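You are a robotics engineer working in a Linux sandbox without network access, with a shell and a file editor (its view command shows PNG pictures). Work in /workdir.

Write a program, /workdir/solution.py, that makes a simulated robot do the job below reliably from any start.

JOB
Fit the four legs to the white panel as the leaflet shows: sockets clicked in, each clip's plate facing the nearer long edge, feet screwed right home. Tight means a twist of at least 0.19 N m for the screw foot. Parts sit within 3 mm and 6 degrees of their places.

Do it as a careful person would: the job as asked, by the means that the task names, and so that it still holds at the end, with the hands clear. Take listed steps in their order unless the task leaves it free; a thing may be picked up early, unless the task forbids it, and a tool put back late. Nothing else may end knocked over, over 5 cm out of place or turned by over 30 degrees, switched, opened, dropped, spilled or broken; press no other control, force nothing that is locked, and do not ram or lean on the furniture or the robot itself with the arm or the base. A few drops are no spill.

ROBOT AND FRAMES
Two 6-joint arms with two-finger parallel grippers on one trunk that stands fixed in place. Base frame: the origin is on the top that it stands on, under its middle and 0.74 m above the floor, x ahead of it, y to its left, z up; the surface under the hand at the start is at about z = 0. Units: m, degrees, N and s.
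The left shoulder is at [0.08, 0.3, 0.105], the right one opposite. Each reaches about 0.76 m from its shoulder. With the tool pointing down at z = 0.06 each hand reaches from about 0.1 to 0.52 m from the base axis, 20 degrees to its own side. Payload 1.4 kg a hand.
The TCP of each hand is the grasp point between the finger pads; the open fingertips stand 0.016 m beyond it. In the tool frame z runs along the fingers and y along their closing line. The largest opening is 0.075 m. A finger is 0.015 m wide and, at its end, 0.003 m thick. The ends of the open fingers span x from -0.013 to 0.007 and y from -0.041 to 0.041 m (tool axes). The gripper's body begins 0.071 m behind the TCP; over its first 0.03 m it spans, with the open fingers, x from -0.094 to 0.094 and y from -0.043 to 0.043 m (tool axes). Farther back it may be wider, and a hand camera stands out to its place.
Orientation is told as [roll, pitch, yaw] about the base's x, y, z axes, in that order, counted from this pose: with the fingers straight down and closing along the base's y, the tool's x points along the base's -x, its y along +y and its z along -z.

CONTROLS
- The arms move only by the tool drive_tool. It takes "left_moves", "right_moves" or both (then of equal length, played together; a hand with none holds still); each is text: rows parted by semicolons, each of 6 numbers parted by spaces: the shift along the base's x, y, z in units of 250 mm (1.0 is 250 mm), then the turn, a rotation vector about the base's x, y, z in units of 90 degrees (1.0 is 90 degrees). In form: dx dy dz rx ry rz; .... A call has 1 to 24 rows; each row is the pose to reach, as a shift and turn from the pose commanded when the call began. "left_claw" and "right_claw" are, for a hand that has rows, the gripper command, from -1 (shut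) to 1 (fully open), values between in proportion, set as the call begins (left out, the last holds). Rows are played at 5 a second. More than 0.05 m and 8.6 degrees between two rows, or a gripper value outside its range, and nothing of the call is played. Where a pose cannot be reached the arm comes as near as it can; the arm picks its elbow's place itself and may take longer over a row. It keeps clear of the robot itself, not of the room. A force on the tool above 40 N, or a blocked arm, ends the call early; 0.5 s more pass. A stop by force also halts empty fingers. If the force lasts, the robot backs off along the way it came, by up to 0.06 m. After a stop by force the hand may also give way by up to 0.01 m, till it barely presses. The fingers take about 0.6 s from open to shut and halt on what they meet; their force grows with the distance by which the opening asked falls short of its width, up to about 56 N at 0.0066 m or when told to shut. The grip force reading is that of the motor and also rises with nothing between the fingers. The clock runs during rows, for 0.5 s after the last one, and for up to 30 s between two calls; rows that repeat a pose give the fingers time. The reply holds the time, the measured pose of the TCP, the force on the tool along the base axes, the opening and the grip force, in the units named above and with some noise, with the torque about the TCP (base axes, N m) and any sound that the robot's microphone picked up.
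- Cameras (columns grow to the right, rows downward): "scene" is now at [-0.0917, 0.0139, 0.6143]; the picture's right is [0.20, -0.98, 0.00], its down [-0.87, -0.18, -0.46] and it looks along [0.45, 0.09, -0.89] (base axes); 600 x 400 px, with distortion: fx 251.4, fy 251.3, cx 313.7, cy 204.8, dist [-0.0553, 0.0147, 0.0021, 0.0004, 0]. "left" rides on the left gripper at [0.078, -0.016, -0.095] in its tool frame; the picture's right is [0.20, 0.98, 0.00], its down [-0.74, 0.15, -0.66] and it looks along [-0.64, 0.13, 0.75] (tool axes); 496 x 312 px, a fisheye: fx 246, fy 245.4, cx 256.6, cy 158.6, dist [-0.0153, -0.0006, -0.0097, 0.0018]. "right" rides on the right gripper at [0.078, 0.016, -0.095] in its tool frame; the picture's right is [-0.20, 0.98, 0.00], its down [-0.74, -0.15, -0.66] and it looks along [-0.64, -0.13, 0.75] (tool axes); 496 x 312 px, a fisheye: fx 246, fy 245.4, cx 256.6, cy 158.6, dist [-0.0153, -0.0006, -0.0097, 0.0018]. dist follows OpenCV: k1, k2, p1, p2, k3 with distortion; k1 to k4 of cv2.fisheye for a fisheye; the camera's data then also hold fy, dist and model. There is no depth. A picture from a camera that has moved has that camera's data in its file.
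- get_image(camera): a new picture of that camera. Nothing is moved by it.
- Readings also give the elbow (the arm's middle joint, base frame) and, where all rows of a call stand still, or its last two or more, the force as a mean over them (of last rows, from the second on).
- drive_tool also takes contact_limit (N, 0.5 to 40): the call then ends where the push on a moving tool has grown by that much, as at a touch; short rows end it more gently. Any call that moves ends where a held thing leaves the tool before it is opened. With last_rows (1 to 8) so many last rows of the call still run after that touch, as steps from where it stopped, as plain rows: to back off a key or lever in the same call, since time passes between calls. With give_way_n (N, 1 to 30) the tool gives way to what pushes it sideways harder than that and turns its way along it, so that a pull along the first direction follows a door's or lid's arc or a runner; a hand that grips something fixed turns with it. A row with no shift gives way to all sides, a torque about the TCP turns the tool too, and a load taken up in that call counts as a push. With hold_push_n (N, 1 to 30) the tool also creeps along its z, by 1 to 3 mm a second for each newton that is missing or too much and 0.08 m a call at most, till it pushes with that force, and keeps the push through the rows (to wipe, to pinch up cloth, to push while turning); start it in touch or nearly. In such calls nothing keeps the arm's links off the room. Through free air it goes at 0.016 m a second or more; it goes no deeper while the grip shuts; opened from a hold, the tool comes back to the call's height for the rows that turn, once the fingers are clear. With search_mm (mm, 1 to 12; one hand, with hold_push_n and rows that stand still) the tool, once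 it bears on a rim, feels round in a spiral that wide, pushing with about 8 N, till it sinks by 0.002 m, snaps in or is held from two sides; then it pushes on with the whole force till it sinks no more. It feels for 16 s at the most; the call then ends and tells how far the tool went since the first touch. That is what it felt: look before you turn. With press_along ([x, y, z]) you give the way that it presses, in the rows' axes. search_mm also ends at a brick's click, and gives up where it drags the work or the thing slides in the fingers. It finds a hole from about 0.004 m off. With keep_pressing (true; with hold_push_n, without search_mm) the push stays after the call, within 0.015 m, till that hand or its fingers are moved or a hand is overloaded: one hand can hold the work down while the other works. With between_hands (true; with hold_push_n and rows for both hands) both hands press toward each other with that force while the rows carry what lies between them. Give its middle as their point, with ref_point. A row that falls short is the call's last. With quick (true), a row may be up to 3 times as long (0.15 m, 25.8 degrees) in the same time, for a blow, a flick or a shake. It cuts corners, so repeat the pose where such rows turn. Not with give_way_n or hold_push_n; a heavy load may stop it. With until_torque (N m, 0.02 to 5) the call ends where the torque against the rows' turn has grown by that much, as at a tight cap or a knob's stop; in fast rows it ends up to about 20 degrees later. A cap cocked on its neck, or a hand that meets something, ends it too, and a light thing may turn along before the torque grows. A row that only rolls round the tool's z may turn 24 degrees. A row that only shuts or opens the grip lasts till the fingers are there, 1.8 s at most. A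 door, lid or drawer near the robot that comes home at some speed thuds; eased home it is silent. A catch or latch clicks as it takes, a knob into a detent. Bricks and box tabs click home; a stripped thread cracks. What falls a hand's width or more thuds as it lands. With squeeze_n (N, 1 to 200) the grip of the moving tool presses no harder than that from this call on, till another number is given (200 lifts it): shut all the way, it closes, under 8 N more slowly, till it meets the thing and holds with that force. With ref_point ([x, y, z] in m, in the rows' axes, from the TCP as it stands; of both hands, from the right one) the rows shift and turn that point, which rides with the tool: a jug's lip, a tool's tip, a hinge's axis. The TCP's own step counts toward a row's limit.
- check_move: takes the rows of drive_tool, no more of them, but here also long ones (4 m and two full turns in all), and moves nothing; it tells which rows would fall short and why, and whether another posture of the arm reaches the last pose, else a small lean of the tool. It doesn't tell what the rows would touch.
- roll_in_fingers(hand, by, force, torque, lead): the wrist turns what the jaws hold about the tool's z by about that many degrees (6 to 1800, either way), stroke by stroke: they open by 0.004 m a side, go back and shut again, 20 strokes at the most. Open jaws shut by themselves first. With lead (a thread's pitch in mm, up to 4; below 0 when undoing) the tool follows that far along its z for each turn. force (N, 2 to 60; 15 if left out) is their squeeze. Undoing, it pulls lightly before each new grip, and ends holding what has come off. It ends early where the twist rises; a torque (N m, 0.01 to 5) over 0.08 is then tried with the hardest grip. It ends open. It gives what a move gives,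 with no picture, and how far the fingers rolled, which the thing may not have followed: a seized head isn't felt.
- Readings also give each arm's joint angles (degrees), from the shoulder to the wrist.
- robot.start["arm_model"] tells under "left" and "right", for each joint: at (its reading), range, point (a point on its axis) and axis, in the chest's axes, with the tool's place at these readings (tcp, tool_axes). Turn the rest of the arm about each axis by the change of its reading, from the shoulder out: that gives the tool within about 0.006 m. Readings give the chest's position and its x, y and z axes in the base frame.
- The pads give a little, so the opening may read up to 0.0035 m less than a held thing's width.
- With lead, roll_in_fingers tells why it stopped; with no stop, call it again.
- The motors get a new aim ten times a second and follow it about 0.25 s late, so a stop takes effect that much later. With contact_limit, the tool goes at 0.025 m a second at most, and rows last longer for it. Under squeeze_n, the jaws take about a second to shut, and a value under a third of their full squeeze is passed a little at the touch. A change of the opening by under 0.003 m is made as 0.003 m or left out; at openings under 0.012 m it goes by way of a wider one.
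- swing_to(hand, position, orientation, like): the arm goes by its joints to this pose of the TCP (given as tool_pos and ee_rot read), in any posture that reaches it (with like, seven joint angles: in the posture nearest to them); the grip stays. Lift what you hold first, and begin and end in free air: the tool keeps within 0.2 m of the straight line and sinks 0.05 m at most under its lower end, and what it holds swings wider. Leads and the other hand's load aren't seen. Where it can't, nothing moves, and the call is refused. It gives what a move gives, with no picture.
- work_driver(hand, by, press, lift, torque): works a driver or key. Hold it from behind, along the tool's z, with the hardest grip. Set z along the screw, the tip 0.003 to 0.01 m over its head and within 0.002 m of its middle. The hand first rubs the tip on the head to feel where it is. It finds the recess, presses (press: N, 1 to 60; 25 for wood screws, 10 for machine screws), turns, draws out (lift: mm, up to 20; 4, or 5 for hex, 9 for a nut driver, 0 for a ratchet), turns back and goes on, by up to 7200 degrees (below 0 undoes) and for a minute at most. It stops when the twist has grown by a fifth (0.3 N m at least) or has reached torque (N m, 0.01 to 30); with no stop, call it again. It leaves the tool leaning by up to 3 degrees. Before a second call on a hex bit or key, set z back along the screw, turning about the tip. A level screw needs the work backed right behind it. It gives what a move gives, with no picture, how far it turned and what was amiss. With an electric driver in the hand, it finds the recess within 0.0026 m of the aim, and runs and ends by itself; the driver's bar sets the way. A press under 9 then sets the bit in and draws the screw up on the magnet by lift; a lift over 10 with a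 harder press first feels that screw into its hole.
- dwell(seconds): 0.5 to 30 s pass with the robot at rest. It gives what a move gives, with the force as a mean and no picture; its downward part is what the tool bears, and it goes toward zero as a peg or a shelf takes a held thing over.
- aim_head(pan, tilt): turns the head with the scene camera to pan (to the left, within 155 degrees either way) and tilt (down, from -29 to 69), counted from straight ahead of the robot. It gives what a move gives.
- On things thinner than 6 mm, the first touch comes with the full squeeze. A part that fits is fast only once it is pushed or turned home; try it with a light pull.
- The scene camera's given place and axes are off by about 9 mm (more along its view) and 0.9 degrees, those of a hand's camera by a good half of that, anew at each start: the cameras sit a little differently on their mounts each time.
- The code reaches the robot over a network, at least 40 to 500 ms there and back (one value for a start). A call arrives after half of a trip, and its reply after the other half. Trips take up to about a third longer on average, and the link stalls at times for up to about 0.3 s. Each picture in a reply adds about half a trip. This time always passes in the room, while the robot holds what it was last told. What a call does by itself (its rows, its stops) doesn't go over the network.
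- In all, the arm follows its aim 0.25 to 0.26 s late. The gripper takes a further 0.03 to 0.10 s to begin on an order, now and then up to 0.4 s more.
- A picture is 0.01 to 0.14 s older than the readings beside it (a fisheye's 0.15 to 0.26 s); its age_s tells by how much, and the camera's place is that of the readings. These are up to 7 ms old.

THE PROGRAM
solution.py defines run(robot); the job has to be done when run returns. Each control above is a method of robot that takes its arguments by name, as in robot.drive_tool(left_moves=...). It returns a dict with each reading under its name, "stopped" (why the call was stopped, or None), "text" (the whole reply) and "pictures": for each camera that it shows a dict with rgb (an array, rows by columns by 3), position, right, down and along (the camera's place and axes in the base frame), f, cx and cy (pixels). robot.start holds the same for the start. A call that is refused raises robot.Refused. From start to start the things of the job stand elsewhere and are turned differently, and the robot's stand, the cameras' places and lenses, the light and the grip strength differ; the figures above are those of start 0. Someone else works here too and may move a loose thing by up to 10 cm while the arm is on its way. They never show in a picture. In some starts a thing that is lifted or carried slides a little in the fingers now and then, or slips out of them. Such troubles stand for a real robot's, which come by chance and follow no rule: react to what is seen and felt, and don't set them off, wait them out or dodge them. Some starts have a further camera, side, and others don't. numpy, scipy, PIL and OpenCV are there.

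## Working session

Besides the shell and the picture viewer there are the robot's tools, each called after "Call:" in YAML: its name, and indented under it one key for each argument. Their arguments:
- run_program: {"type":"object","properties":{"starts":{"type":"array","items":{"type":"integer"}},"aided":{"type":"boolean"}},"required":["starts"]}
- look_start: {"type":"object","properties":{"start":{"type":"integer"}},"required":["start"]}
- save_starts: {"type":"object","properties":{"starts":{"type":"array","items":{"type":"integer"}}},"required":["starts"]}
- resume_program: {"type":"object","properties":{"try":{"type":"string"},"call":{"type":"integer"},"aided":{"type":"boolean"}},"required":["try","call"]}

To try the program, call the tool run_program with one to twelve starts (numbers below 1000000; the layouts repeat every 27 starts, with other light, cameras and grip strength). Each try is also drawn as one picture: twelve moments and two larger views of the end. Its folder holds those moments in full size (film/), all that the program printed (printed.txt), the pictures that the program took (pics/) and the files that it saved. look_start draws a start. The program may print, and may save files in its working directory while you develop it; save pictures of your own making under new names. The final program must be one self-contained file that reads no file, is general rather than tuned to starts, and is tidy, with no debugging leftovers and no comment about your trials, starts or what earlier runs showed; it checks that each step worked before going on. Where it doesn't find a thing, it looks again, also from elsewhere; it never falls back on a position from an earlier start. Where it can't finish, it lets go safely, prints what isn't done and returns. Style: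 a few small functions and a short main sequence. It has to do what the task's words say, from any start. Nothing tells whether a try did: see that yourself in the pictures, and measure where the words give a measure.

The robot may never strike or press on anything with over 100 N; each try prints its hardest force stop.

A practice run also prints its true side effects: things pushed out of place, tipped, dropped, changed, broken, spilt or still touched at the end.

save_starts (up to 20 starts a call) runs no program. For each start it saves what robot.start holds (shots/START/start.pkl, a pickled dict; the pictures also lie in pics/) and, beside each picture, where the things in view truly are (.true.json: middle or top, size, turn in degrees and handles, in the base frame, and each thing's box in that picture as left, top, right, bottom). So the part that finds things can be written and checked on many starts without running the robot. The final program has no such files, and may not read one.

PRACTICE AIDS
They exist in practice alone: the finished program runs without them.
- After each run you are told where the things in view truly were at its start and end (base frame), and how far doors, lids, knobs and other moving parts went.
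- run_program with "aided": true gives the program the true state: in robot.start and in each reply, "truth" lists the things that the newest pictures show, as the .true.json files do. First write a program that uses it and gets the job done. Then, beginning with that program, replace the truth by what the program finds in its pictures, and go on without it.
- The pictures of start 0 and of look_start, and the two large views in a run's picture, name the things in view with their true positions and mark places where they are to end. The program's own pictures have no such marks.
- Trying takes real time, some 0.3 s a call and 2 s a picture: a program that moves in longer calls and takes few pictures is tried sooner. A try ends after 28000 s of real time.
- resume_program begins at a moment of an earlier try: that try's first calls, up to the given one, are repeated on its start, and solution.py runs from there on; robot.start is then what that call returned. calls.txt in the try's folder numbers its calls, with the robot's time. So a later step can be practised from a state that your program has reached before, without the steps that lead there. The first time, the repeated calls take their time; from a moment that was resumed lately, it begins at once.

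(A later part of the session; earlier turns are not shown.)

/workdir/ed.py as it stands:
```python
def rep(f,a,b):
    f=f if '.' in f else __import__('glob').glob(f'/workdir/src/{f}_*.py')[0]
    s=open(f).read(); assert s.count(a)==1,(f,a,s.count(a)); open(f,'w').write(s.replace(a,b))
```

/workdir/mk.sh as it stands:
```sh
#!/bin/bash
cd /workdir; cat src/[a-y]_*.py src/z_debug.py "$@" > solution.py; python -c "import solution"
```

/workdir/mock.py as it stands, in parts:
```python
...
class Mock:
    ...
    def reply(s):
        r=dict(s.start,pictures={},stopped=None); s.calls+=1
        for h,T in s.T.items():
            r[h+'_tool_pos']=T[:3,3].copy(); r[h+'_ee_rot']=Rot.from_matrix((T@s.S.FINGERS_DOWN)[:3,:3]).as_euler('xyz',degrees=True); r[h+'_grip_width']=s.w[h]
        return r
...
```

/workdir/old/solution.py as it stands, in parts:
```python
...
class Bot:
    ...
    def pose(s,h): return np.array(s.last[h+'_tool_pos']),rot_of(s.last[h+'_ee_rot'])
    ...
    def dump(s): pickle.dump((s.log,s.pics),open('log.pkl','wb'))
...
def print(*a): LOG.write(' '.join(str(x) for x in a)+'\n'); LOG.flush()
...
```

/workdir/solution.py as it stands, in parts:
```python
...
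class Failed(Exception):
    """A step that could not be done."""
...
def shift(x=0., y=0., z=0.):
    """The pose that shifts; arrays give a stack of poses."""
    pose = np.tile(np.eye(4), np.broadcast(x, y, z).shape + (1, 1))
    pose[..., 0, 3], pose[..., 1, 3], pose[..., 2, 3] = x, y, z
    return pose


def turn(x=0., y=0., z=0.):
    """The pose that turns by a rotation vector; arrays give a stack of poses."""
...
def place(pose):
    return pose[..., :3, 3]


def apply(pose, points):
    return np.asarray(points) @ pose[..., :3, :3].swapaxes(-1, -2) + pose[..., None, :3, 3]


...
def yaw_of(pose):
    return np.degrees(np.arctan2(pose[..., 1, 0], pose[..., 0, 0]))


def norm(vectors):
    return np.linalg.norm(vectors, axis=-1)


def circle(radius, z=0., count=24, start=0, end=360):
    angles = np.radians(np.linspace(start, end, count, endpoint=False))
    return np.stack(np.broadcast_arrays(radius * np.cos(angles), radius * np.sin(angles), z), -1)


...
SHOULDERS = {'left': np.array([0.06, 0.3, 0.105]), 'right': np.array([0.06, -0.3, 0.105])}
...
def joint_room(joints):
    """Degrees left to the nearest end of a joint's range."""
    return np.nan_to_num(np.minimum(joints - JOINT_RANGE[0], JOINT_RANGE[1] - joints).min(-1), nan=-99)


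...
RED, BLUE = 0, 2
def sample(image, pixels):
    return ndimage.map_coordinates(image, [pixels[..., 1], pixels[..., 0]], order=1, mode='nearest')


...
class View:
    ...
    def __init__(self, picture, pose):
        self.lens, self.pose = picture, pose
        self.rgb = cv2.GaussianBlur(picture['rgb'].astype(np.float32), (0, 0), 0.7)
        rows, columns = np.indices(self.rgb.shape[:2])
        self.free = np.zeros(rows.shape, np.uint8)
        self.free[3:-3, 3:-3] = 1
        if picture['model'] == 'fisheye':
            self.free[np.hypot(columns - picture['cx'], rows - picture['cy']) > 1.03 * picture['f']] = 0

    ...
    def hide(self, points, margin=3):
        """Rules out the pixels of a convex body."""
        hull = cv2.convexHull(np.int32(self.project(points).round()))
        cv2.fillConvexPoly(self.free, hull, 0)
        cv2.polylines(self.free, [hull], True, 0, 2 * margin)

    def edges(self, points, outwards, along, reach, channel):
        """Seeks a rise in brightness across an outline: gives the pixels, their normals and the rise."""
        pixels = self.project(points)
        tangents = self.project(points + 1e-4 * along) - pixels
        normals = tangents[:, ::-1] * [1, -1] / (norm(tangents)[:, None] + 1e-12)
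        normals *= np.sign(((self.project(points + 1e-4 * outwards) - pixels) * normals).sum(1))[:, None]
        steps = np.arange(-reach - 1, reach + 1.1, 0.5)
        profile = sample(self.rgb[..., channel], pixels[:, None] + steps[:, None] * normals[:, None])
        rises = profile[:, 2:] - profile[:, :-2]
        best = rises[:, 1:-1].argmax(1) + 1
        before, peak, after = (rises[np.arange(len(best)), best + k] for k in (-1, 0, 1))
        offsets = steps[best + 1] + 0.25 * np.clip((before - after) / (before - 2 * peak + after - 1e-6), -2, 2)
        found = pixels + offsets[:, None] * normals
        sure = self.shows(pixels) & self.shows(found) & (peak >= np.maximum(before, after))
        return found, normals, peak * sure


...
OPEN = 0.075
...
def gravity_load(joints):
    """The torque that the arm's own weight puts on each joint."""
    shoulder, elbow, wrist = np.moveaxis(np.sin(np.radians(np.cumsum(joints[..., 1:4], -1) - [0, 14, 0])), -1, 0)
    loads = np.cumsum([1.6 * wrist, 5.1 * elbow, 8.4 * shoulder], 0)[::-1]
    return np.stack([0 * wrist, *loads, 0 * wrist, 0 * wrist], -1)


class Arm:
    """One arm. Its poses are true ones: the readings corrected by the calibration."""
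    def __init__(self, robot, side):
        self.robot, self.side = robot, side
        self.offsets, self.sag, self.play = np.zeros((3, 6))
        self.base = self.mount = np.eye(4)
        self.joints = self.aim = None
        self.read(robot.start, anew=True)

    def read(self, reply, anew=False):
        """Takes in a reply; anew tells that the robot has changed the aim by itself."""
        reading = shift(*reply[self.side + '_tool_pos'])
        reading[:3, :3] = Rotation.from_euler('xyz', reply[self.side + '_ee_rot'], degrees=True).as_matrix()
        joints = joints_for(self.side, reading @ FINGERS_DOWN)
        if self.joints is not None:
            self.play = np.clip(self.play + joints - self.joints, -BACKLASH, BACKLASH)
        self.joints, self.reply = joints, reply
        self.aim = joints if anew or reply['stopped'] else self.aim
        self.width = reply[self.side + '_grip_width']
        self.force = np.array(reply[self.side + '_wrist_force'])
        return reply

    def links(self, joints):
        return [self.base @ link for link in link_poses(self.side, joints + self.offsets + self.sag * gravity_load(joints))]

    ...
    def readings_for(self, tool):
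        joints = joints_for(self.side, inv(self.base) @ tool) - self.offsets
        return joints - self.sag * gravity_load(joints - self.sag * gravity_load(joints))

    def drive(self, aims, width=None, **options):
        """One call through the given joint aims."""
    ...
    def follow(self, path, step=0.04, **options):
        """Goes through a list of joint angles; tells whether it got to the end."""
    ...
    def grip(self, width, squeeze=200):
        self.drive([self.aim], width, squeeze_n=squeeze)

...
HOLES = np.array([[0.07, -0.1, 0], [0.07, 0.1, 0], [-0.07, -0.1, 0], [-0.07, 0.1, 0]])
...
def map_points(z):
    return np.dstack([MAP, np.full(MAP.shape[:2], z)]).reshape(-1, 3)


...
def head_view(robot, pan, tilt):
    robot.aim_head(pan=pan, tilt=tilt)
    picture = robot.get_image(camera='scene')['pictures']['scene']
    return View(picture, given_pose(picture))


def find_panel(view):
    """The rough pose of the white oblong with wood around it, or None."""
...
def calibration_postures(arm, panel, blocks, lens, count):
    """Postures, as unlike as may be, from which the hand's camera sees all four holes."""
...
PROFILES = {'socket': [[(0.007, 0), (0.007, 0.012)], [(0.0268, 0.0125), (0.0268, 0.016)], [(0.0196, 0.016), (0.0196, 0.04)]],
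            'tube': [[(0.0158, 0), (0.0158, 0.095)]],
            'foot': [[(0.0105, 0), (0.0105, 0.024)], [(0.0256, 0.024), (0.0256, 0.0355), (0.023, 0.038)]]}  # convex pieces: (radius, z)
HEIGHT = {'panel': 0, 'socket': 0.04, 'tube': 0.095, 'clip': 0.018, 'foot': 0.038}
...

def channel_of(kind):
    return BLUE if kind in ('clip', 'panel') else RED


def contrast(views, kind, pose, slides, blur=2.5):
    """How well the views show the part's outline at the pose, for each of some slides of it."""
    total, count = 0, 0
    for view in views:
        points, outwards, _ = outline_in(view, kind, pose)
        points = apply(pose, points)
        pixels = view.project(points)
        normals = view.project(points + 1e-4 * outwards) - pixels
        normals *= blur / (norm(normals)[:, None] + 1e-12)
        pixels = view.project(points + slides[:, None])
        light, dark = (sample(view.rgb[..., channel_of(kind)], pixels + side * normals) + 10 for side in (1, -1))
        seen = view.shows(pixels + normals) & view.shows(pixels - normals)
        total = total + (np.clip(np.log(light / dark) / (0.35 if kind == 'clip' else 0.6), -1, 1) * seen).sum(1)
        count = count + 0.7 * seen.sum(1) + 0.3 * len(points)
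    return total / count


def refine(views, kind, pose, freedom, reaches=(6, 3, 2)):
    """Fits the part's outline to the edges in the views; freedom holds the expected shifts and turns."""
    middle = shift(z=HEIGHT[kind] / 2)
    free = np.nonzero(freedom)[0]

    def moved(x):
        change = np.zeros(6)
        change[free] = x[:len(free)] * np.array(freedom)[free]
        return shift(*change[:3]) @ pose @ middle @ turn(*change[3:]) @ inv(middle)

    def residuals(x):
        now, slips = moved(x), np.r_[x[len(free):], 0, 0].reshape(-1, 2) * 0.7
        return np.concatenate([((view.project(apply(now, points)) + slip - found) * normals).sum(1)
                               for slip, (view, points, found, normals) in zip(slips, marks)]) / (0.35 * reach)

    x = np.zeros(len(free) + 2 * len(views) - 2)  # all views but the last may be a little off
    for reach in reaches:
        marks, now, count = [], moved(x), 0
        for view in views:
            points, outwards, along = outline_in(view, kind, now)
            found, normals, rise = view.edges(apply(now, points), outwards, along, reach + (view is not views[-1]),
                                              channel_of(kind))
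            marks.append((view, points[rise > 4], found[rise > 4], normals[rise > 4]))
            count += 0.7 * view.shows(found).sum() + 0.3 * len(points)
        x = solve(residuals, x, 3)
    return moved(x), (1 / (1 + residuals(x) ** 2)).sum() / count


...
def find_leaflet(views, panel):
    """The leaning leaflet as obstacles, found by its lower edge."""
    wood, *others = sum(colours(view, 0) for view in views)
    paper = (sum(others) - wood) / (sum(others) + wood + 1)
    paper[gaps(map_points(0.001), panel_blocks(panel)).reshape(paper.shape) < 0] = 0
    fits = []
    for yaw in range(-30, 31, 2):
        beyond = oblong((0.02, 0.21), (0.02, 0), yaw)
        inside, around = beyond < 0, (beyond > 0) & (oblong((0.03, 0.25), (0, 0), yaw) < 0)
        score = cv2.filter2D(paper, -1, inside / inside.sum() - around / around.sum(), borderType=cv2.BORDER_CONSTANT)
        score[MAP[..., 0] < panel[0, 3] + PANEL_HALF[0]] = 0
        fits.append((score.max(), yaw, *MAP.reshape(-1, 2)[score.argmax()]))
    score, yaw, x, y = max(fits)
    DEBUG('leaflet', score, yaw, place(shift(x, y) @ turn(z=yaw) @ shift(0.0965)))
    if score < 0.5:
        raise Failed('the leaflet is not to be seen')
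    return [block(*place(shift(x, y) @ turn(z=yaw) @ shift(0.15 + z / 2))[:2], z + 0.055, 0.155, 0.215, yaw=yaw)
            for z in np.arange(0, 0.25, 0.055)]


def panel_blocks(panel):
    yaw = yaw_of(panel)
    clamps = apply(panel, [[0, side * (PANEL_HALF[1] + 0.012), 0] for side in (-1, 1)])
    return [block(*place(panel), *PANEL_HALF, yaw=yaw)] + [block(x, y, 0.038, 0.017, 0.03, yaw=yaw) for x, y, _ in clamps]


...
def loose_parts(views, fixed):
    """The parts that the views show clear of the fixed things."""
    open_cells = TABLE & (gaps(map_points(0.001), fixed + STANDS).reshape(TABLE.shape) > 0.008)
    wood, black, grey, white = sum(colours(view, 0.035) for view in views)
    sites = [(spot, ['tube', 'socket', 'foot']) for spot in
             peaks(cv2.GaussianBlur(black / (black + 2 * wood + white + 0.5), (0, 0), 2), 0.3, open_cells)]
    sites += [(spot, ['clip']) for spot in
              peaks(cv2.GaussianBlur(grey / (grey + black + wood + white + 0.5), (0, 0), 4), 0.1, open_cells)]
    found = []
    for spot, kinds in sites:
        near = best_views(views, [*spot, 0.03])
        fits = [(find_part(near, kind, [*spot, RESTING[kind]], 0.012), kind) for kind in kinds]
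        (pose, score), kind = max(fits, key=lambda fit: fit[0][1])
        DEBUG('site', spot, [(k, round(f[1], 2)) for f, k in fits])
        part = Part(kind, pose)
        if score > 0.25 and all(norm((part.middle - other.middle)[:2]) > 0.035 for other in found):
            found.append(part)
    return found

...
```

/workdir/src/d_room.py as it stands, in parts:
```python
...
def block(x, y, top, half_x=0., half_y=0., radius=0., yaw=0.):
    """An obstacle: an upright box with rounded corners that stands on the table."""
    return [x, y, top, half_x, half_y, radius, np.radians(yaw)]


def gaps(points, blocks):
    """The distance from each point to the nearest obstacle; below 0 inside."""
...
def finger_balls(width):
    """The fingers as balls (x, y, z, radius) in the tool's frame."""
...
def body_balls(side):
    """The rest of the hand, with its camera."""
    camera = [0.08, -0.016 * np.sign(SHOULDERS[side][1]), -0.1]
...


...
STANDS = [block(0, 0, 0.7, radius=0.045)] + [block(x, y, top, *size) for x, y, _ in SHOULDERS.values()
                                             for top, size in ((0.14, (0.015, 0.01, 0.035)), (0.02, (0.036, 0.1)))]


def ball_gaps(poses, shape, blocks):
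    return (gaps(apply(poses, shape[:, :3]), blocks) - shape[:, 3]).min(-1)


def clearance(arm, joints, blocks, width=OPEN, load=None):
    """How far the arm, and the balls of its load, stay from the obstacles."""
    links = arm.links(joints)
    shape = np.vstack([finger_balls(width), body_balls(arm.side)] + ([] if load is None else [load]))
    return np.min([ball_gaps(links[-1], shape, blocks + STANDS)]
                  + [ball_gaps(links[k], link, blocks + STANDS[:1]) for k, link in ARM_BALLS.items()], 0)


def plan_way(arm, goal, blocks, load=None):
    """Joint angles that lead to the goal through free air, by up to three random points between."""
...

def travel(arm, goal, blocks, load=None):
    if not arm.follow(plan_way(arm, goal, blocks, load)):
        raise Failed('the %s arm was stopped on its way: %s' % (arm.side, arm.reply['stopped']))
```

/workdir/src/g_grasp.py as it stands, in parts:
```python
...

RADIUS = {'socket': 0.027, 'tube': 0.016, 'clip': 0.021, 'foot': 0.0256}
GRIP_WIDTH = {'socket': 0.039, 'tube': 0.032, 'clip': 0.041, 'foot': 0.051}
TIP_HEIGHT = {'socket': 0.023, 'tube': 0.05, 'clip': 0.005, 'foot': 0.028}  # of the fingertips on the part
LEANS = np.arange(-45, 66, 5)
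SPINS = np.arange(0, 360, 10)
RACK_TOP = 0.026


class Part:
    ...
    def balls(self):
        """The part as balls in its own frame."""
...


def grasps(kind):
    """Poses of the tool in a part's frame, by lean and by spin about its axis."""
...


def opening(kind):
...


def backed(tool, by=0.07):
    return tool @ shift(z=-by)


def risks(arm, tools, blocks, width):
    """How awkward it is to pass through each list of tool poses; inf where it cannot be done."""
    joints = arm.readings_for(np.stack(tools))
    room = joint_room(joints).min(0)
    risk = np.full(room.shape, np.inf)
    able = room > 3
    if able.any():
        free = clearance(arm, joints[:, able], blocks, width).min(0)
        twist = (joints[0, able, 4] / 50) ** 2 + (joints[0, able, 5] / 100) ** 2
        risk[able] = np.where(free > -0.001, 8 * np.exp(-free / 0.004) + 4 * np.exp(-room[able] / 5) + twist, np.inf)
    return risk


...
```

View /workdir/v/a.png

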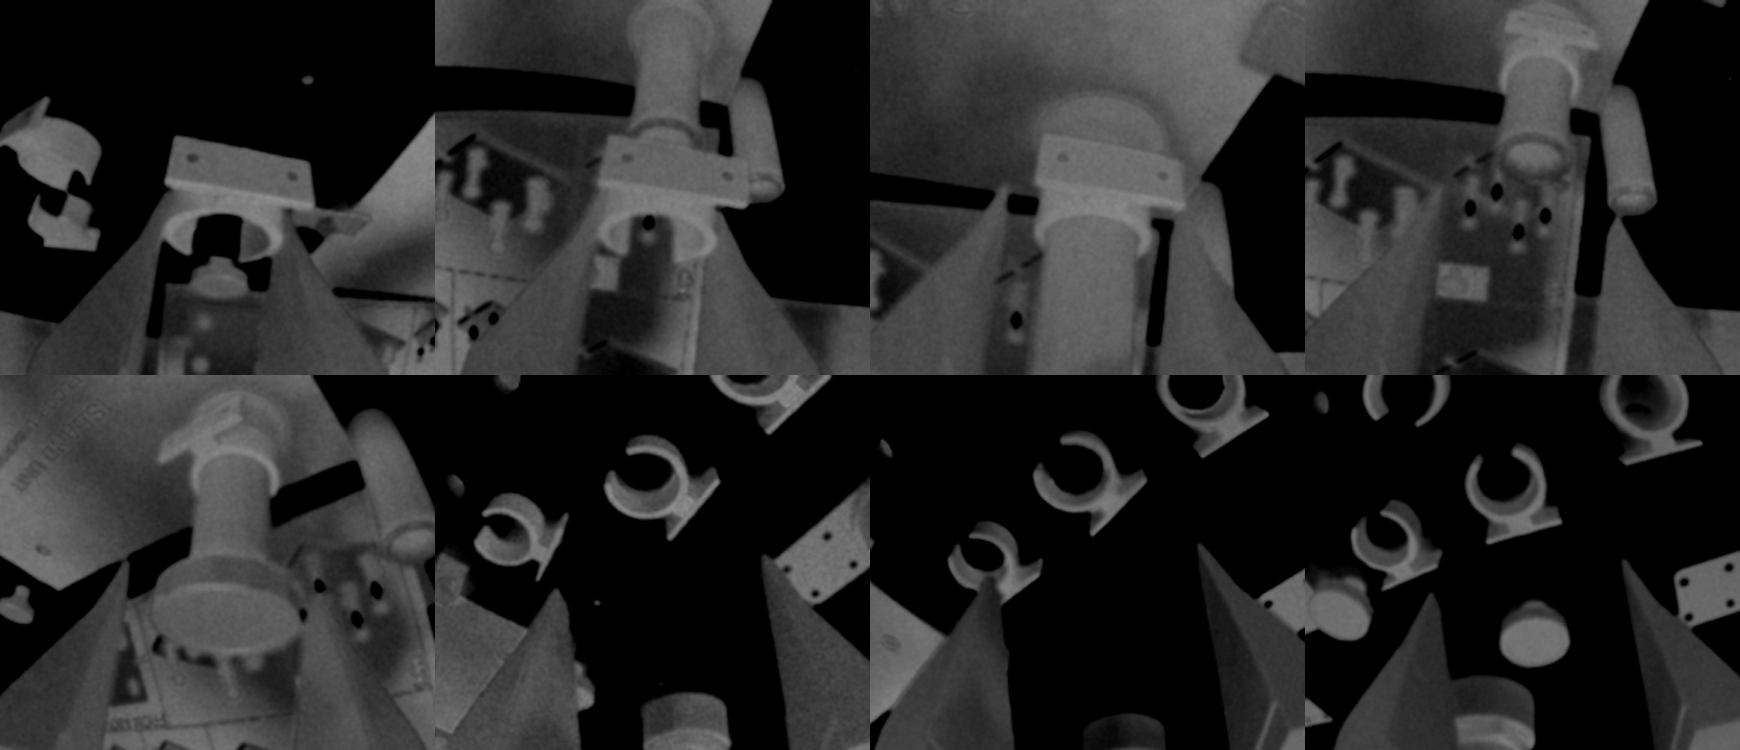

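```bash
cd /workdir; python - <<'E'
from ed import rep
# --- views: polarity-free edges
rep('b','''        """Seeks a rise in brightness across an outline: gives the pixels, their normals and the rise."""''',
'''        """Seeks a rise in a channel (None: any change) across an outline: gives pixels, normals and rises."""''')
rep('b','''        profile = sample(self.rgb[..., channel], pixels[:, None] + steps[:, None] * normals[:, None])
        rises = profile[:, 2:] - profile[:, :-2]
''','''        across = pixels[:, None] + steps[:, None] * normals[:, None]
        rises = self.rise(across[:, :-2], across[:, 2:], channel)[0]
''')
rep('b','''    def edges(self''','''    def rise(self, dark, light, channel):
        """The rise in brightness from some pixels to others, and their mean brightness."""
        if channel is None:
            (red, _), (blue, level) = self.rise(dark, light, RED), self.rise(dark, light, BLUE)
            return np.hypot(red, blue), level
        dark, light = sample(self.rgb[..., channel], dark), sample(self.rgb[..., channel], light)
        return light - dark, (light + dark) / 2

    def edges(self''')
rep('f','''def channel_of(kind):
    return BLUE if kind in ('clip', 'panel') else RED
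''','''def channel_of(view, kind):
    """A clip is bluer than wood; against other things any change of colour has to do."""
    return {'panel': BLUE, 'clip': BLUE if view.over_wood else None}.get(kind, RED)
''')
rep('f','''        light, dark = (sample(view.rgb[..., channel_of(kind)], pixels + side * normals) + 10 for side in (1, -1))
''','''        rise, level = view.rise(pixels - normals, pixels + normals, channel_of(view, kind))
''')
rep('f','np.clip(np.log(light / dark) / (0.35','np.clip(rise / (level + 10) / (0.35')
rep('f','channel_of(kind))\n            marks','channel_of(view, kind))\n            marks')
rep('b','self.lens, self.pose = picture, pose','self.lens, self.pose, self.over_wood = picture, pose, True')
# --- arm
rep('c','''        self.robot, self.side = robot, side
''','''        self.robot, self.side, self.sign = robot, side, np.sign(SHOULDERS[side][1])
''')
rep('c','self.joints = self.aim = None','self.joints = self.aim = self.held = None')
rep('c','''        self.force = np.array(reply[self.side + '_wrist_force'])
''','''        self.force, self.torque = (np.array(reply[self.side + name]) for name in ('_wrist_force', '_torque'))
''')
rep('d','''    shape = np.vstack([finger_balls(width), body_balls(arm.side)] + ([] if load is None else [load]))
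    return np.min([ball_gaps(links[-1], shape, blocks + STANDS)]
''','''    fingers = np.vstack([finger_balls(width)] + ([] if load is None else [load]))
    return np.min([ball_gaps(links[-1], fingers, blocks + STANDS),
                   ball_gaps(links[-1], body_balls(arm.side), blocks + STANDS + [RACKS])]
''')
rep('d','''def ball_gaps''','''RACKS = block(0.3, 0.1, 0.027, 1, 1)  # they look like the table, so they are taken to be everywhere


def ball_gaps''')
rep('d',"""                                             for top, size in ((0.14, (0.015, 0.01, 0.035)), (0.02, (0.036, 0.1)))]


RACKS""","""                                             for top, size in ((0.14, (0.015, 0.01, 0.035)), (0.02, (0.036, 0.1)))]
RACKS""")
rep('h','gaps(map_points(0.001), panel_blocks','gaps(map_points(0.01), panel_blocks')
rep('h','gaps(map_points(0.001), fixed','gaps(map_points(0.01), fixed')
s=open('src/d_room.py').read(); open('src/d_room.py','w').write(s[:s.index('def travel')])
s=open('src/g_grasp.py').read(); s=s[:s.index('def risks')].replace("RACK_TOP = 0.026\n","").replace("RADIUS = {'socket': 0.027, 'tube': 0.016, 'clip': 0.021, 'foot': 0.0256}\n","").replace("'clip': 0.005","'clip': 0.006")
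s+='''def risks(arm, tools, blocks, width, push=0):
    """How awkward it is to pass through each list of tool poses, and push at the first; inf where it cannot be done."""
    joints = arm.readings_for(np.stack(tools))
    room = joint_room(joints).min(0)
    able = room > 3
    if push and able.any():
        lead = arm.lead(joints[0, able], place(tools[0][able]), [0, 0, -push])
        room[able] = np.minimum(room[able], joint_room(joints[0, able] + lead) + 2)
        able = room > 3
    risk = np.full(room.shape, np.inf)
    if able.any():
        joints = joints[:, able]
        free = clearance(arm, joints, blocks, width).min(0)
        awkward = (joints[0, :, 4] / 50) ** 2 + (joints[0, :, 5] / 100) ** 2 + (np.ptp(joints, axis=0).max(1) / 40) ** 4
        awkward += 2 * (gravity_load(joints[0])[:, 1] < 0.5)
        risk[able] = np.where(free > -0.001, 8 * np.exp(-free / 0.004) + 4 * np.exp(-room[able] / 5) + awkward, np.inf)
    return risk


def grasp_risks(arm, kind, pose, blocks, lift=LIFT, back=0.07, push=0):
    """The risk of each grasp of a part at a pose, with the ways straight up and straight back from there."""
    tools = pose @ grasps(kind)
    aside = abs((SPINS + 90) % 180 - 90) * (kind == 'clip')  # the fingers must miss both a clip's plate and its gap
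    risk = np.full(tools.shape[:2], np.inf)
    tools = tools[:, aside <= 20]
    way = [tools, shift(z=lift / 2) @ tools, shift(z=lift) @ tools] + [backed(tools, back / k) for k in (1, 2) if back]
    risk[:, aside <= 20] = risks(arm, way, blocks, opening(kind), push)
    return risk + (aside / 25) ** 2 + ((LEANS[:, None] - 15) / 35) ** 2


def paired(kind, pick, put):
    """The risks of picking a part up and putting it down; a round part may be put down at any spin."""
    return pick + (put if kind == 'clip' else put.min(1, keepdims=True))


'''
s=s.replace("SPINS = np.arange(0, 360, 10)\n","SPINS = np.arange(0, 360, 10)\nLIFT = 0.045\n")
open('src/g_grasp.py','w').write(s)
E
cat > src/i_bench.py <<'E'
# ---------------------------------------------------------------- what is known of the table

UNSEEN = [block(0.3, 0.1, 0.1, 1, 1), block(0.8, 0.1, 0.28, 0.33, 0.45)]  # room for things not yet looked at
NEAR_LOOK, FAR_LOOK, PARKED = np.array([[0, -20, 100, 84, 0, 90], [0, 0, 85, 70, 0, -90], [50, -20, 100, 80, 0, 0]])
SWEEPS = {'left': (range(-85, 141, 25), range(100, -51, -25)), 'right': (range(-70, 81, 25), range(50, -51, -25))}


def mirrored(arm, joints):
    """A posture of the left arm, for either arm."""
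    return joints * [arm.sign, 1, 1, 1, arm.sign, arm.sign]


class Bench:
    """The arms and the things around them. While one arm works, the other is parked."""

    def __init__(self, robot):
        self.robot = robot
        self.arms = [Arm(robot, side) for side in SHOULDERS]
        self.panel, self.fixed, self.loose, self.legs = None, UNSEEN, [], [{} for _ in HOLES]

    def hole(self, leg):
        """The pose of a leg's hole, with x toward the nearer long edge."""
        return self.panel @ shift(*HOLES[leg]) @ turn(z=180 * (HOLES[leg, 0] < 0))

    def blocks(self, arm, but=None):
        parts = self.loose + [part for leg in self.legs for part in leg.values()]
        other_arm = block(0.1, -0.38 * arm.sign, 0.6, 0.05, 0.1, 0.08)
        return self.fixed + [other_arm] + [each for part in parts if part is not but for each in part.blocks()]

    def travel(self, arm, goal):
        load = None if arm.held is None else arm.held.balls()
        if not arm.follow(plan_way(arm, goal, self.blocks(arm) + [RACKS], load)):
            raise Failed('the %s arm was stopped on its way' % arm.side)

    def park(self, but=None):
        for arm in self.arms:
            if arm is not but and abs(arm.aim - mirrored(arm, PARKED)).max() > 1:
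                self.travel(arm, mirrored(arm, PARKED))

    def views_from(self, arm, postures):
        self.park(but=arm)
        arm.grip(OPEN)
        views = []
        for joints in postures:
            self.travel(arm, joints)
            views.append(arm.look())
        return views

    def calibrate(self):
        """Finds the panel and calibrates both arms on it."""
        for arm in self.arms:
            arm.follow([arm.joints + [0, -15, 15, -10, 0, 0]])
        self.park()
        looks = (find_panel(head_view(self.robot, *aim)) for aim in ((15, 58), (0, 50), (35, 62)))
        rough = next((pose for pose in looks if pose is not None), None)
        if rough is None:
            raise Failed('the panel is not to be seen')
        self.panel = calibrate({arm: self.views_from(arm, calibration_postures(arm, rough, self.blocks(arm), arm.look()))
                                for arm in self.arms}, rough)

    def survey(self):
        """Looks over the whole table for the loose parts."""
        views = []
        for arm in self.arms:
            postures = np.array([mirrored(arm, look + [swing, 0, 0, 0, 0, 0])
                                 for look, swings in zip((NEAR_LOOK, FAR_LOOK), SWEEPS[arm.side]) for swing in swings])
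            views += self.views_from(arm, postures[clearance(arm, postures, self.blocks(arm)) > 0.02])
        SURVEYED(self, views)
        if self.fixed is UNSEEN:
            self.fixed = panel_blocks(self.panel) + find_leaflet(views, self.panel)
        self.loose = loose_parts(views, self.fixed)
        DEBUG('survey', *['%s %s' % (part.kind, TRUE(part)) for part in self.loose], sep='\n   ')


E
python - <<'E'
from ed import rep
rep('e','lens, count):','lens, count=9):')
rep('g','''        """The part as balls in its own frame."""
        radius = {'clip': 0.034, 'tube': 0.018}.get(self.kind, 0.028)
        return balls([0, 0, min(0.016, HEIGHT[self.kind] / 2)], [0, 0, HEIGHT[self.kind] - 0.012], radius, 5)
''','''        ends = apply(self.pose, [[0, 0, min(0.016, HEIGHT[self.kind] / 2)], [0, 0, HEIGHT[self.kind] - 0.012]])
        return balls(*ends, {'clip': 0.034, 'tube': 0.018}.get(self.kind, 0.028), 5)

    def hide_in(self, view, lowest=0):
        for piece in PROFILES.get(self.kind, [[(0.036, 0), (0.036, 0.018)]]):
            view.hide(apply(self.pose, np.vstack([circle(radius, max(z, lowest)) for radius, z in piece])))
''')
E
cat > src/z_debug.py <<'E'
import pickle, time
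np.set_printoptions(precision=4, suppress=True, linewidth=200)
_LOG = []; SPY = []
KIND = {'leg socket': 'socket', 'leg tube': 'tube', 'plinth clip': 'clip', 'screw foot': 'foot'}
def DEBUG(*a, sep=' '):
    if not _LOG: _LOG.append(open('log.txt', 'w'))
    _LOG[0].write(('%d ' % SPY[0].calls if SPY else '') + sep.join(('%.4g' % x if isinstance(x, (float, np.floating)) else str(x)) for x in a) + '\n'); _LOG[0].flush()
def DUMP(name, thing):
    pickle.dump(thing, open(name + '.pkl', 'wb'))
def slim(v): return dict(v.__dict__, rgb=None, free=None)
class Spy:
    """counts calls and keeps the newest truth"""
    def __init__(s, robot): s.r = robot; s.start = robot.start; s.Refused = robot.Refused; s.truth = []; s.last = []; s.calls = 0; s.pics = 0; s.note(robot.start); SPY[:] = [s]
    def note(s, r):
        for t in r.get('truth') or []:
            s.truth = [u for u in s.truth if not (u['name'] == t['name'] and norm(np.subtract(u['centre'], t['centre'])) < 0.03)] + [t]
        s.last = r.get('truth') or s.last
    def __getattr__(s, k):
        def f(**a):
            s.calls += 1; r = getattr(s.r, k)(**a); s.note(r)
            heard = [l for l in r['text'].split('\n') if l.startswith('heard')]
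            if r['stopped'] or heard: DEBUG('!!', k, r['stopped'] or '', *heard)
            return r
        return f
def MM(x): return np.round(np.asarray(x) * 1000, 1)
def TRUE(part, newest=False):
    c = place(part.pose @ shift(0.0065 * (part.kind == 'clip'), 0, HEIGHT[part.kind] / 2)); tilt = np.degrees(np.arccos(min(1, part.pose[2, 2])))
    out = '%s tilt %.0f' % (c.round(3), tilt) + (' yaw %.1f' % yaw_of(part.pose) if part.kind == 'clip' else '')
    ts = [t for t in (SPY[0].last if newest else SPY[0].truth) if t['name'] in KIND and (not newest or KIND[t['name']] == part.kind)] if SPY else []
    if not ts: return out
    t = min(ts, key=lambda t: norm(t['centre'] - c) + 0.03 * (KIND[t['name']] != part.kind))
    return out + ' | %s off %s tilt %d yaw %d' % (KIND[t['name']] if KIND[t['name']] != part.kind else 'ok', MM(c - t['centre']).round().astype(int), t['tilt'], (t['yaw'] + (90 if part.kind == 'clip' else 180)) % 360 - 180 + (0 if part.kind != 'clip' else 0) if part.kind != 'clip' else (t['yaw'] + 90) % 360 - 180)
def state_of(bench):
    return dict({k: v for k, v in bench.__dict__.items() if k not in ('robot', 'arms', 'loose', 'legs')}, loose=[(p.kind, p.pose) for p in bench.loose], legs=[{k: p.pose for k, p in leg.items()} for leg in bench.legs],
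                arms=[{k: v for k, v in a.__dict__.items() if k not in ('robot', 'reply', 'held')} for a in bench.arms], calls=SPY[0].calls if SPY else 0)
def SURVEYED(bench, views): DUMP('survey_%d' % SPY[0].calls, dict(state_of(bench), views=[slim(v) for v in views], truth=SPY[0].truth))
def CHECK(bench):
    bench.arms[0].drive([bench.arms[0].aim]); DEBUG('CHECKPOINT'); DUMP('state_%d' % SPY[0].calls, state_of(bench))
SHOTS = []
def KEEP(tag, views, part):
    SHOTS.append(dict(tag=tag, call=SPY[0].calls, views=[slim(v) for v in views], kind=part.kind, pose=part.pose, truth=SPY[0].last)); DUMP('shot_%d_%s' % (SPY[0].calls, tag), SHOTS.pop())
def restore(bench, st):
    bench.__dict__.update({k: v for k, v in st.items() if k not in ('arms', 'loose', 'legs', 'calls', 'views', 'truth')})
    bench.loose = [Part(*p) for p in st['loose']]; bench.legs = [{k: Part(k, p) for k, p in leg.items()} for leg in st['legs']]
    for a, d in zip(bench.arms, st['arms']): a.__dict__.update(d)
    if SPY: SPY[0].calls = st['calls']
    return bench
E
cat > x12.py <<'E'
def run(robot):
    bench = Bench(Spy(robot)); bench.calibrate(); bench.survey(); CHECK(bench)
E
./mk.sh x12.py; cat > t3.py <<'E'
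import solution as S, mock, numpy as np, time, os, sys, traceback
os.chdir('/tmp'); S.DEBUG=lambda *a,**k: print(*a,**k)
for n in map(int,sys.argv[1:]):
    r=mock.Mock(S,n); t=time.time(); r.start['text']=''
    S.calibrate=lambda v,r:r; S.find_leaflet=lambda v,p:S.UNSEEN[1:]; S.loose_parts=lambda v,f:print(len(v),'views') or []
    try: S.run(r); ok='ok'
    except Exception as e: ok=traceback.format_exc()
    print(n,ok,r.calls,r.rows,round(time.time()-t,1))
E
python t3.py 0 5 12
```

```text
0 Traceback (most recent call last):
  File "/workdir/t3.py", line 6, in <module>
    try: S.run(r); ok='ok'
         ~~~~~^^^
  File "/workdir/solution.py", line 994, in run
    bench = Bench(Spy(robot)); bench.calibrate(); bench.survey(); CHECK(bench)
                               ~~~~~~~~~~~~~~~^^
  File "/workdir/solution.py", line 926, in calibrate
    rough = next((pose for pose in looks if pose is not None), None)
  File "/workdir/solution.py", line 926, in <genexpr>
    rough = next((pose for pose in looks if pose is not None), None)
                                   ^^^^^
  File "/workdir/solution.py", line 925, in <genexpr>
    looks = (find_panel(head_view(self.robot, *aim)) for aim in ((15, 58), (0, 50), (35, 62)))
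                        ~~~~~~~~~^^^^^^^^^^^^^^^^^^
  File "/workdir/solution.py", line 435, in head_view
    picture = robot.get_image(camera='scene')['pictures']['scene']
              ~~~~~~~~~~~~~~~^^^^^^^^^^^^^^^^
  File "/workdir/solution.py", line 966, in f
    heard = [l for l in r['text'].split('\n') if l.startswith('heard')]
                        ~^^^^^^^^
KeyError: 'text'
 5 20 0.0
5 Traceback (most recent call last):
  File "/workdir/t3.py", line 6, in <module>
    try: S.run(r); ok='ok'
         ~~~~~^^^
  File "/workdir/solution.py", line 994, in run
    bench = Bench(Spy(robot)); bench.calibrate(); bench.survey(); CHECK(bench)
                               ~~~~~~~~~~~~~~~^^
  File "/workdir/solution.py", line 926, in calibrate
    rough = next((pose for pose in looks if pose is not None), None)
  File "/workdir/solution.py", line 926, in <genexpr>
    rough = next((pose for pose in looks if pose is not None), None)
                                   ^^^^^
  File "/workdir/solution.py", line 925, in <genexpr>
    looks = (find_panel(head_view(self.robot, *aim)) for aim in ((15, 58), (0, 50), (35, 62)))
                        ~~~~~~~~~^^^^^^^^^^^^^^^^^^
  File "/workdir/solution.py", line 435, in head_view
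    picture = robot.get_image(camera='scene')['pictures']['scene']
              ~~~~~~~~~~~~~~~^^^^^^^^^^^^^^^^
  File "/workdir/solution.py", line 966, in f
    heard = [l for l in r['text'].split('\n') if l.startswith('heard')]
                        ~^^^^^^^^
KeyError: 'text'
 5 20 0.0
12 Traceback (most recent call last):
  File "/workdir/t3.py", line 6, in <module>
    try: S.run(r); ok='ok'
         ~~~~~^^^
  File "/workdir/solution.py", line 994, in run
    bench = Bench(Spy(robot)); bench.calibrate(); bench.survey(); CHECK(bench)
                               ~~~~~~~~~~~~~~~^^
  File "/workdir/solution.py", line 926, in calibrate
    rough = next((pose for pose in looks if pose is not None), None)
  File "/workdir/solution.py", line 926, in <genexpr>
    rough = next((pose for pose in looks if pose is not None), None)
                                   ^^^^^
  File "/workdir/solution.py", line 925, in <genexpr>
    looks = (find_panel(head_view(self.robot, *aim)) for aim in ((15, 58), (0, 50), (35, 62)))
                        ~~~~~~~~~^^^^^^^^^^^^^^^^^^
  File "/workdir/solution.py", line 435, in head_view
    picture = robot.get_image(camera='scene')['pictures']['scene']
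              ~~~~~~~~~~~~~~~^^^^^^^^^^^^^^^^
  File "/workdir/solution.py", line 966, in f
    heard = [l for l in r['text'].split('\n') if l.startswith('heard')]
                        ~^^^^^^^^
KeyError: 'text'
 5 20 0.0
```

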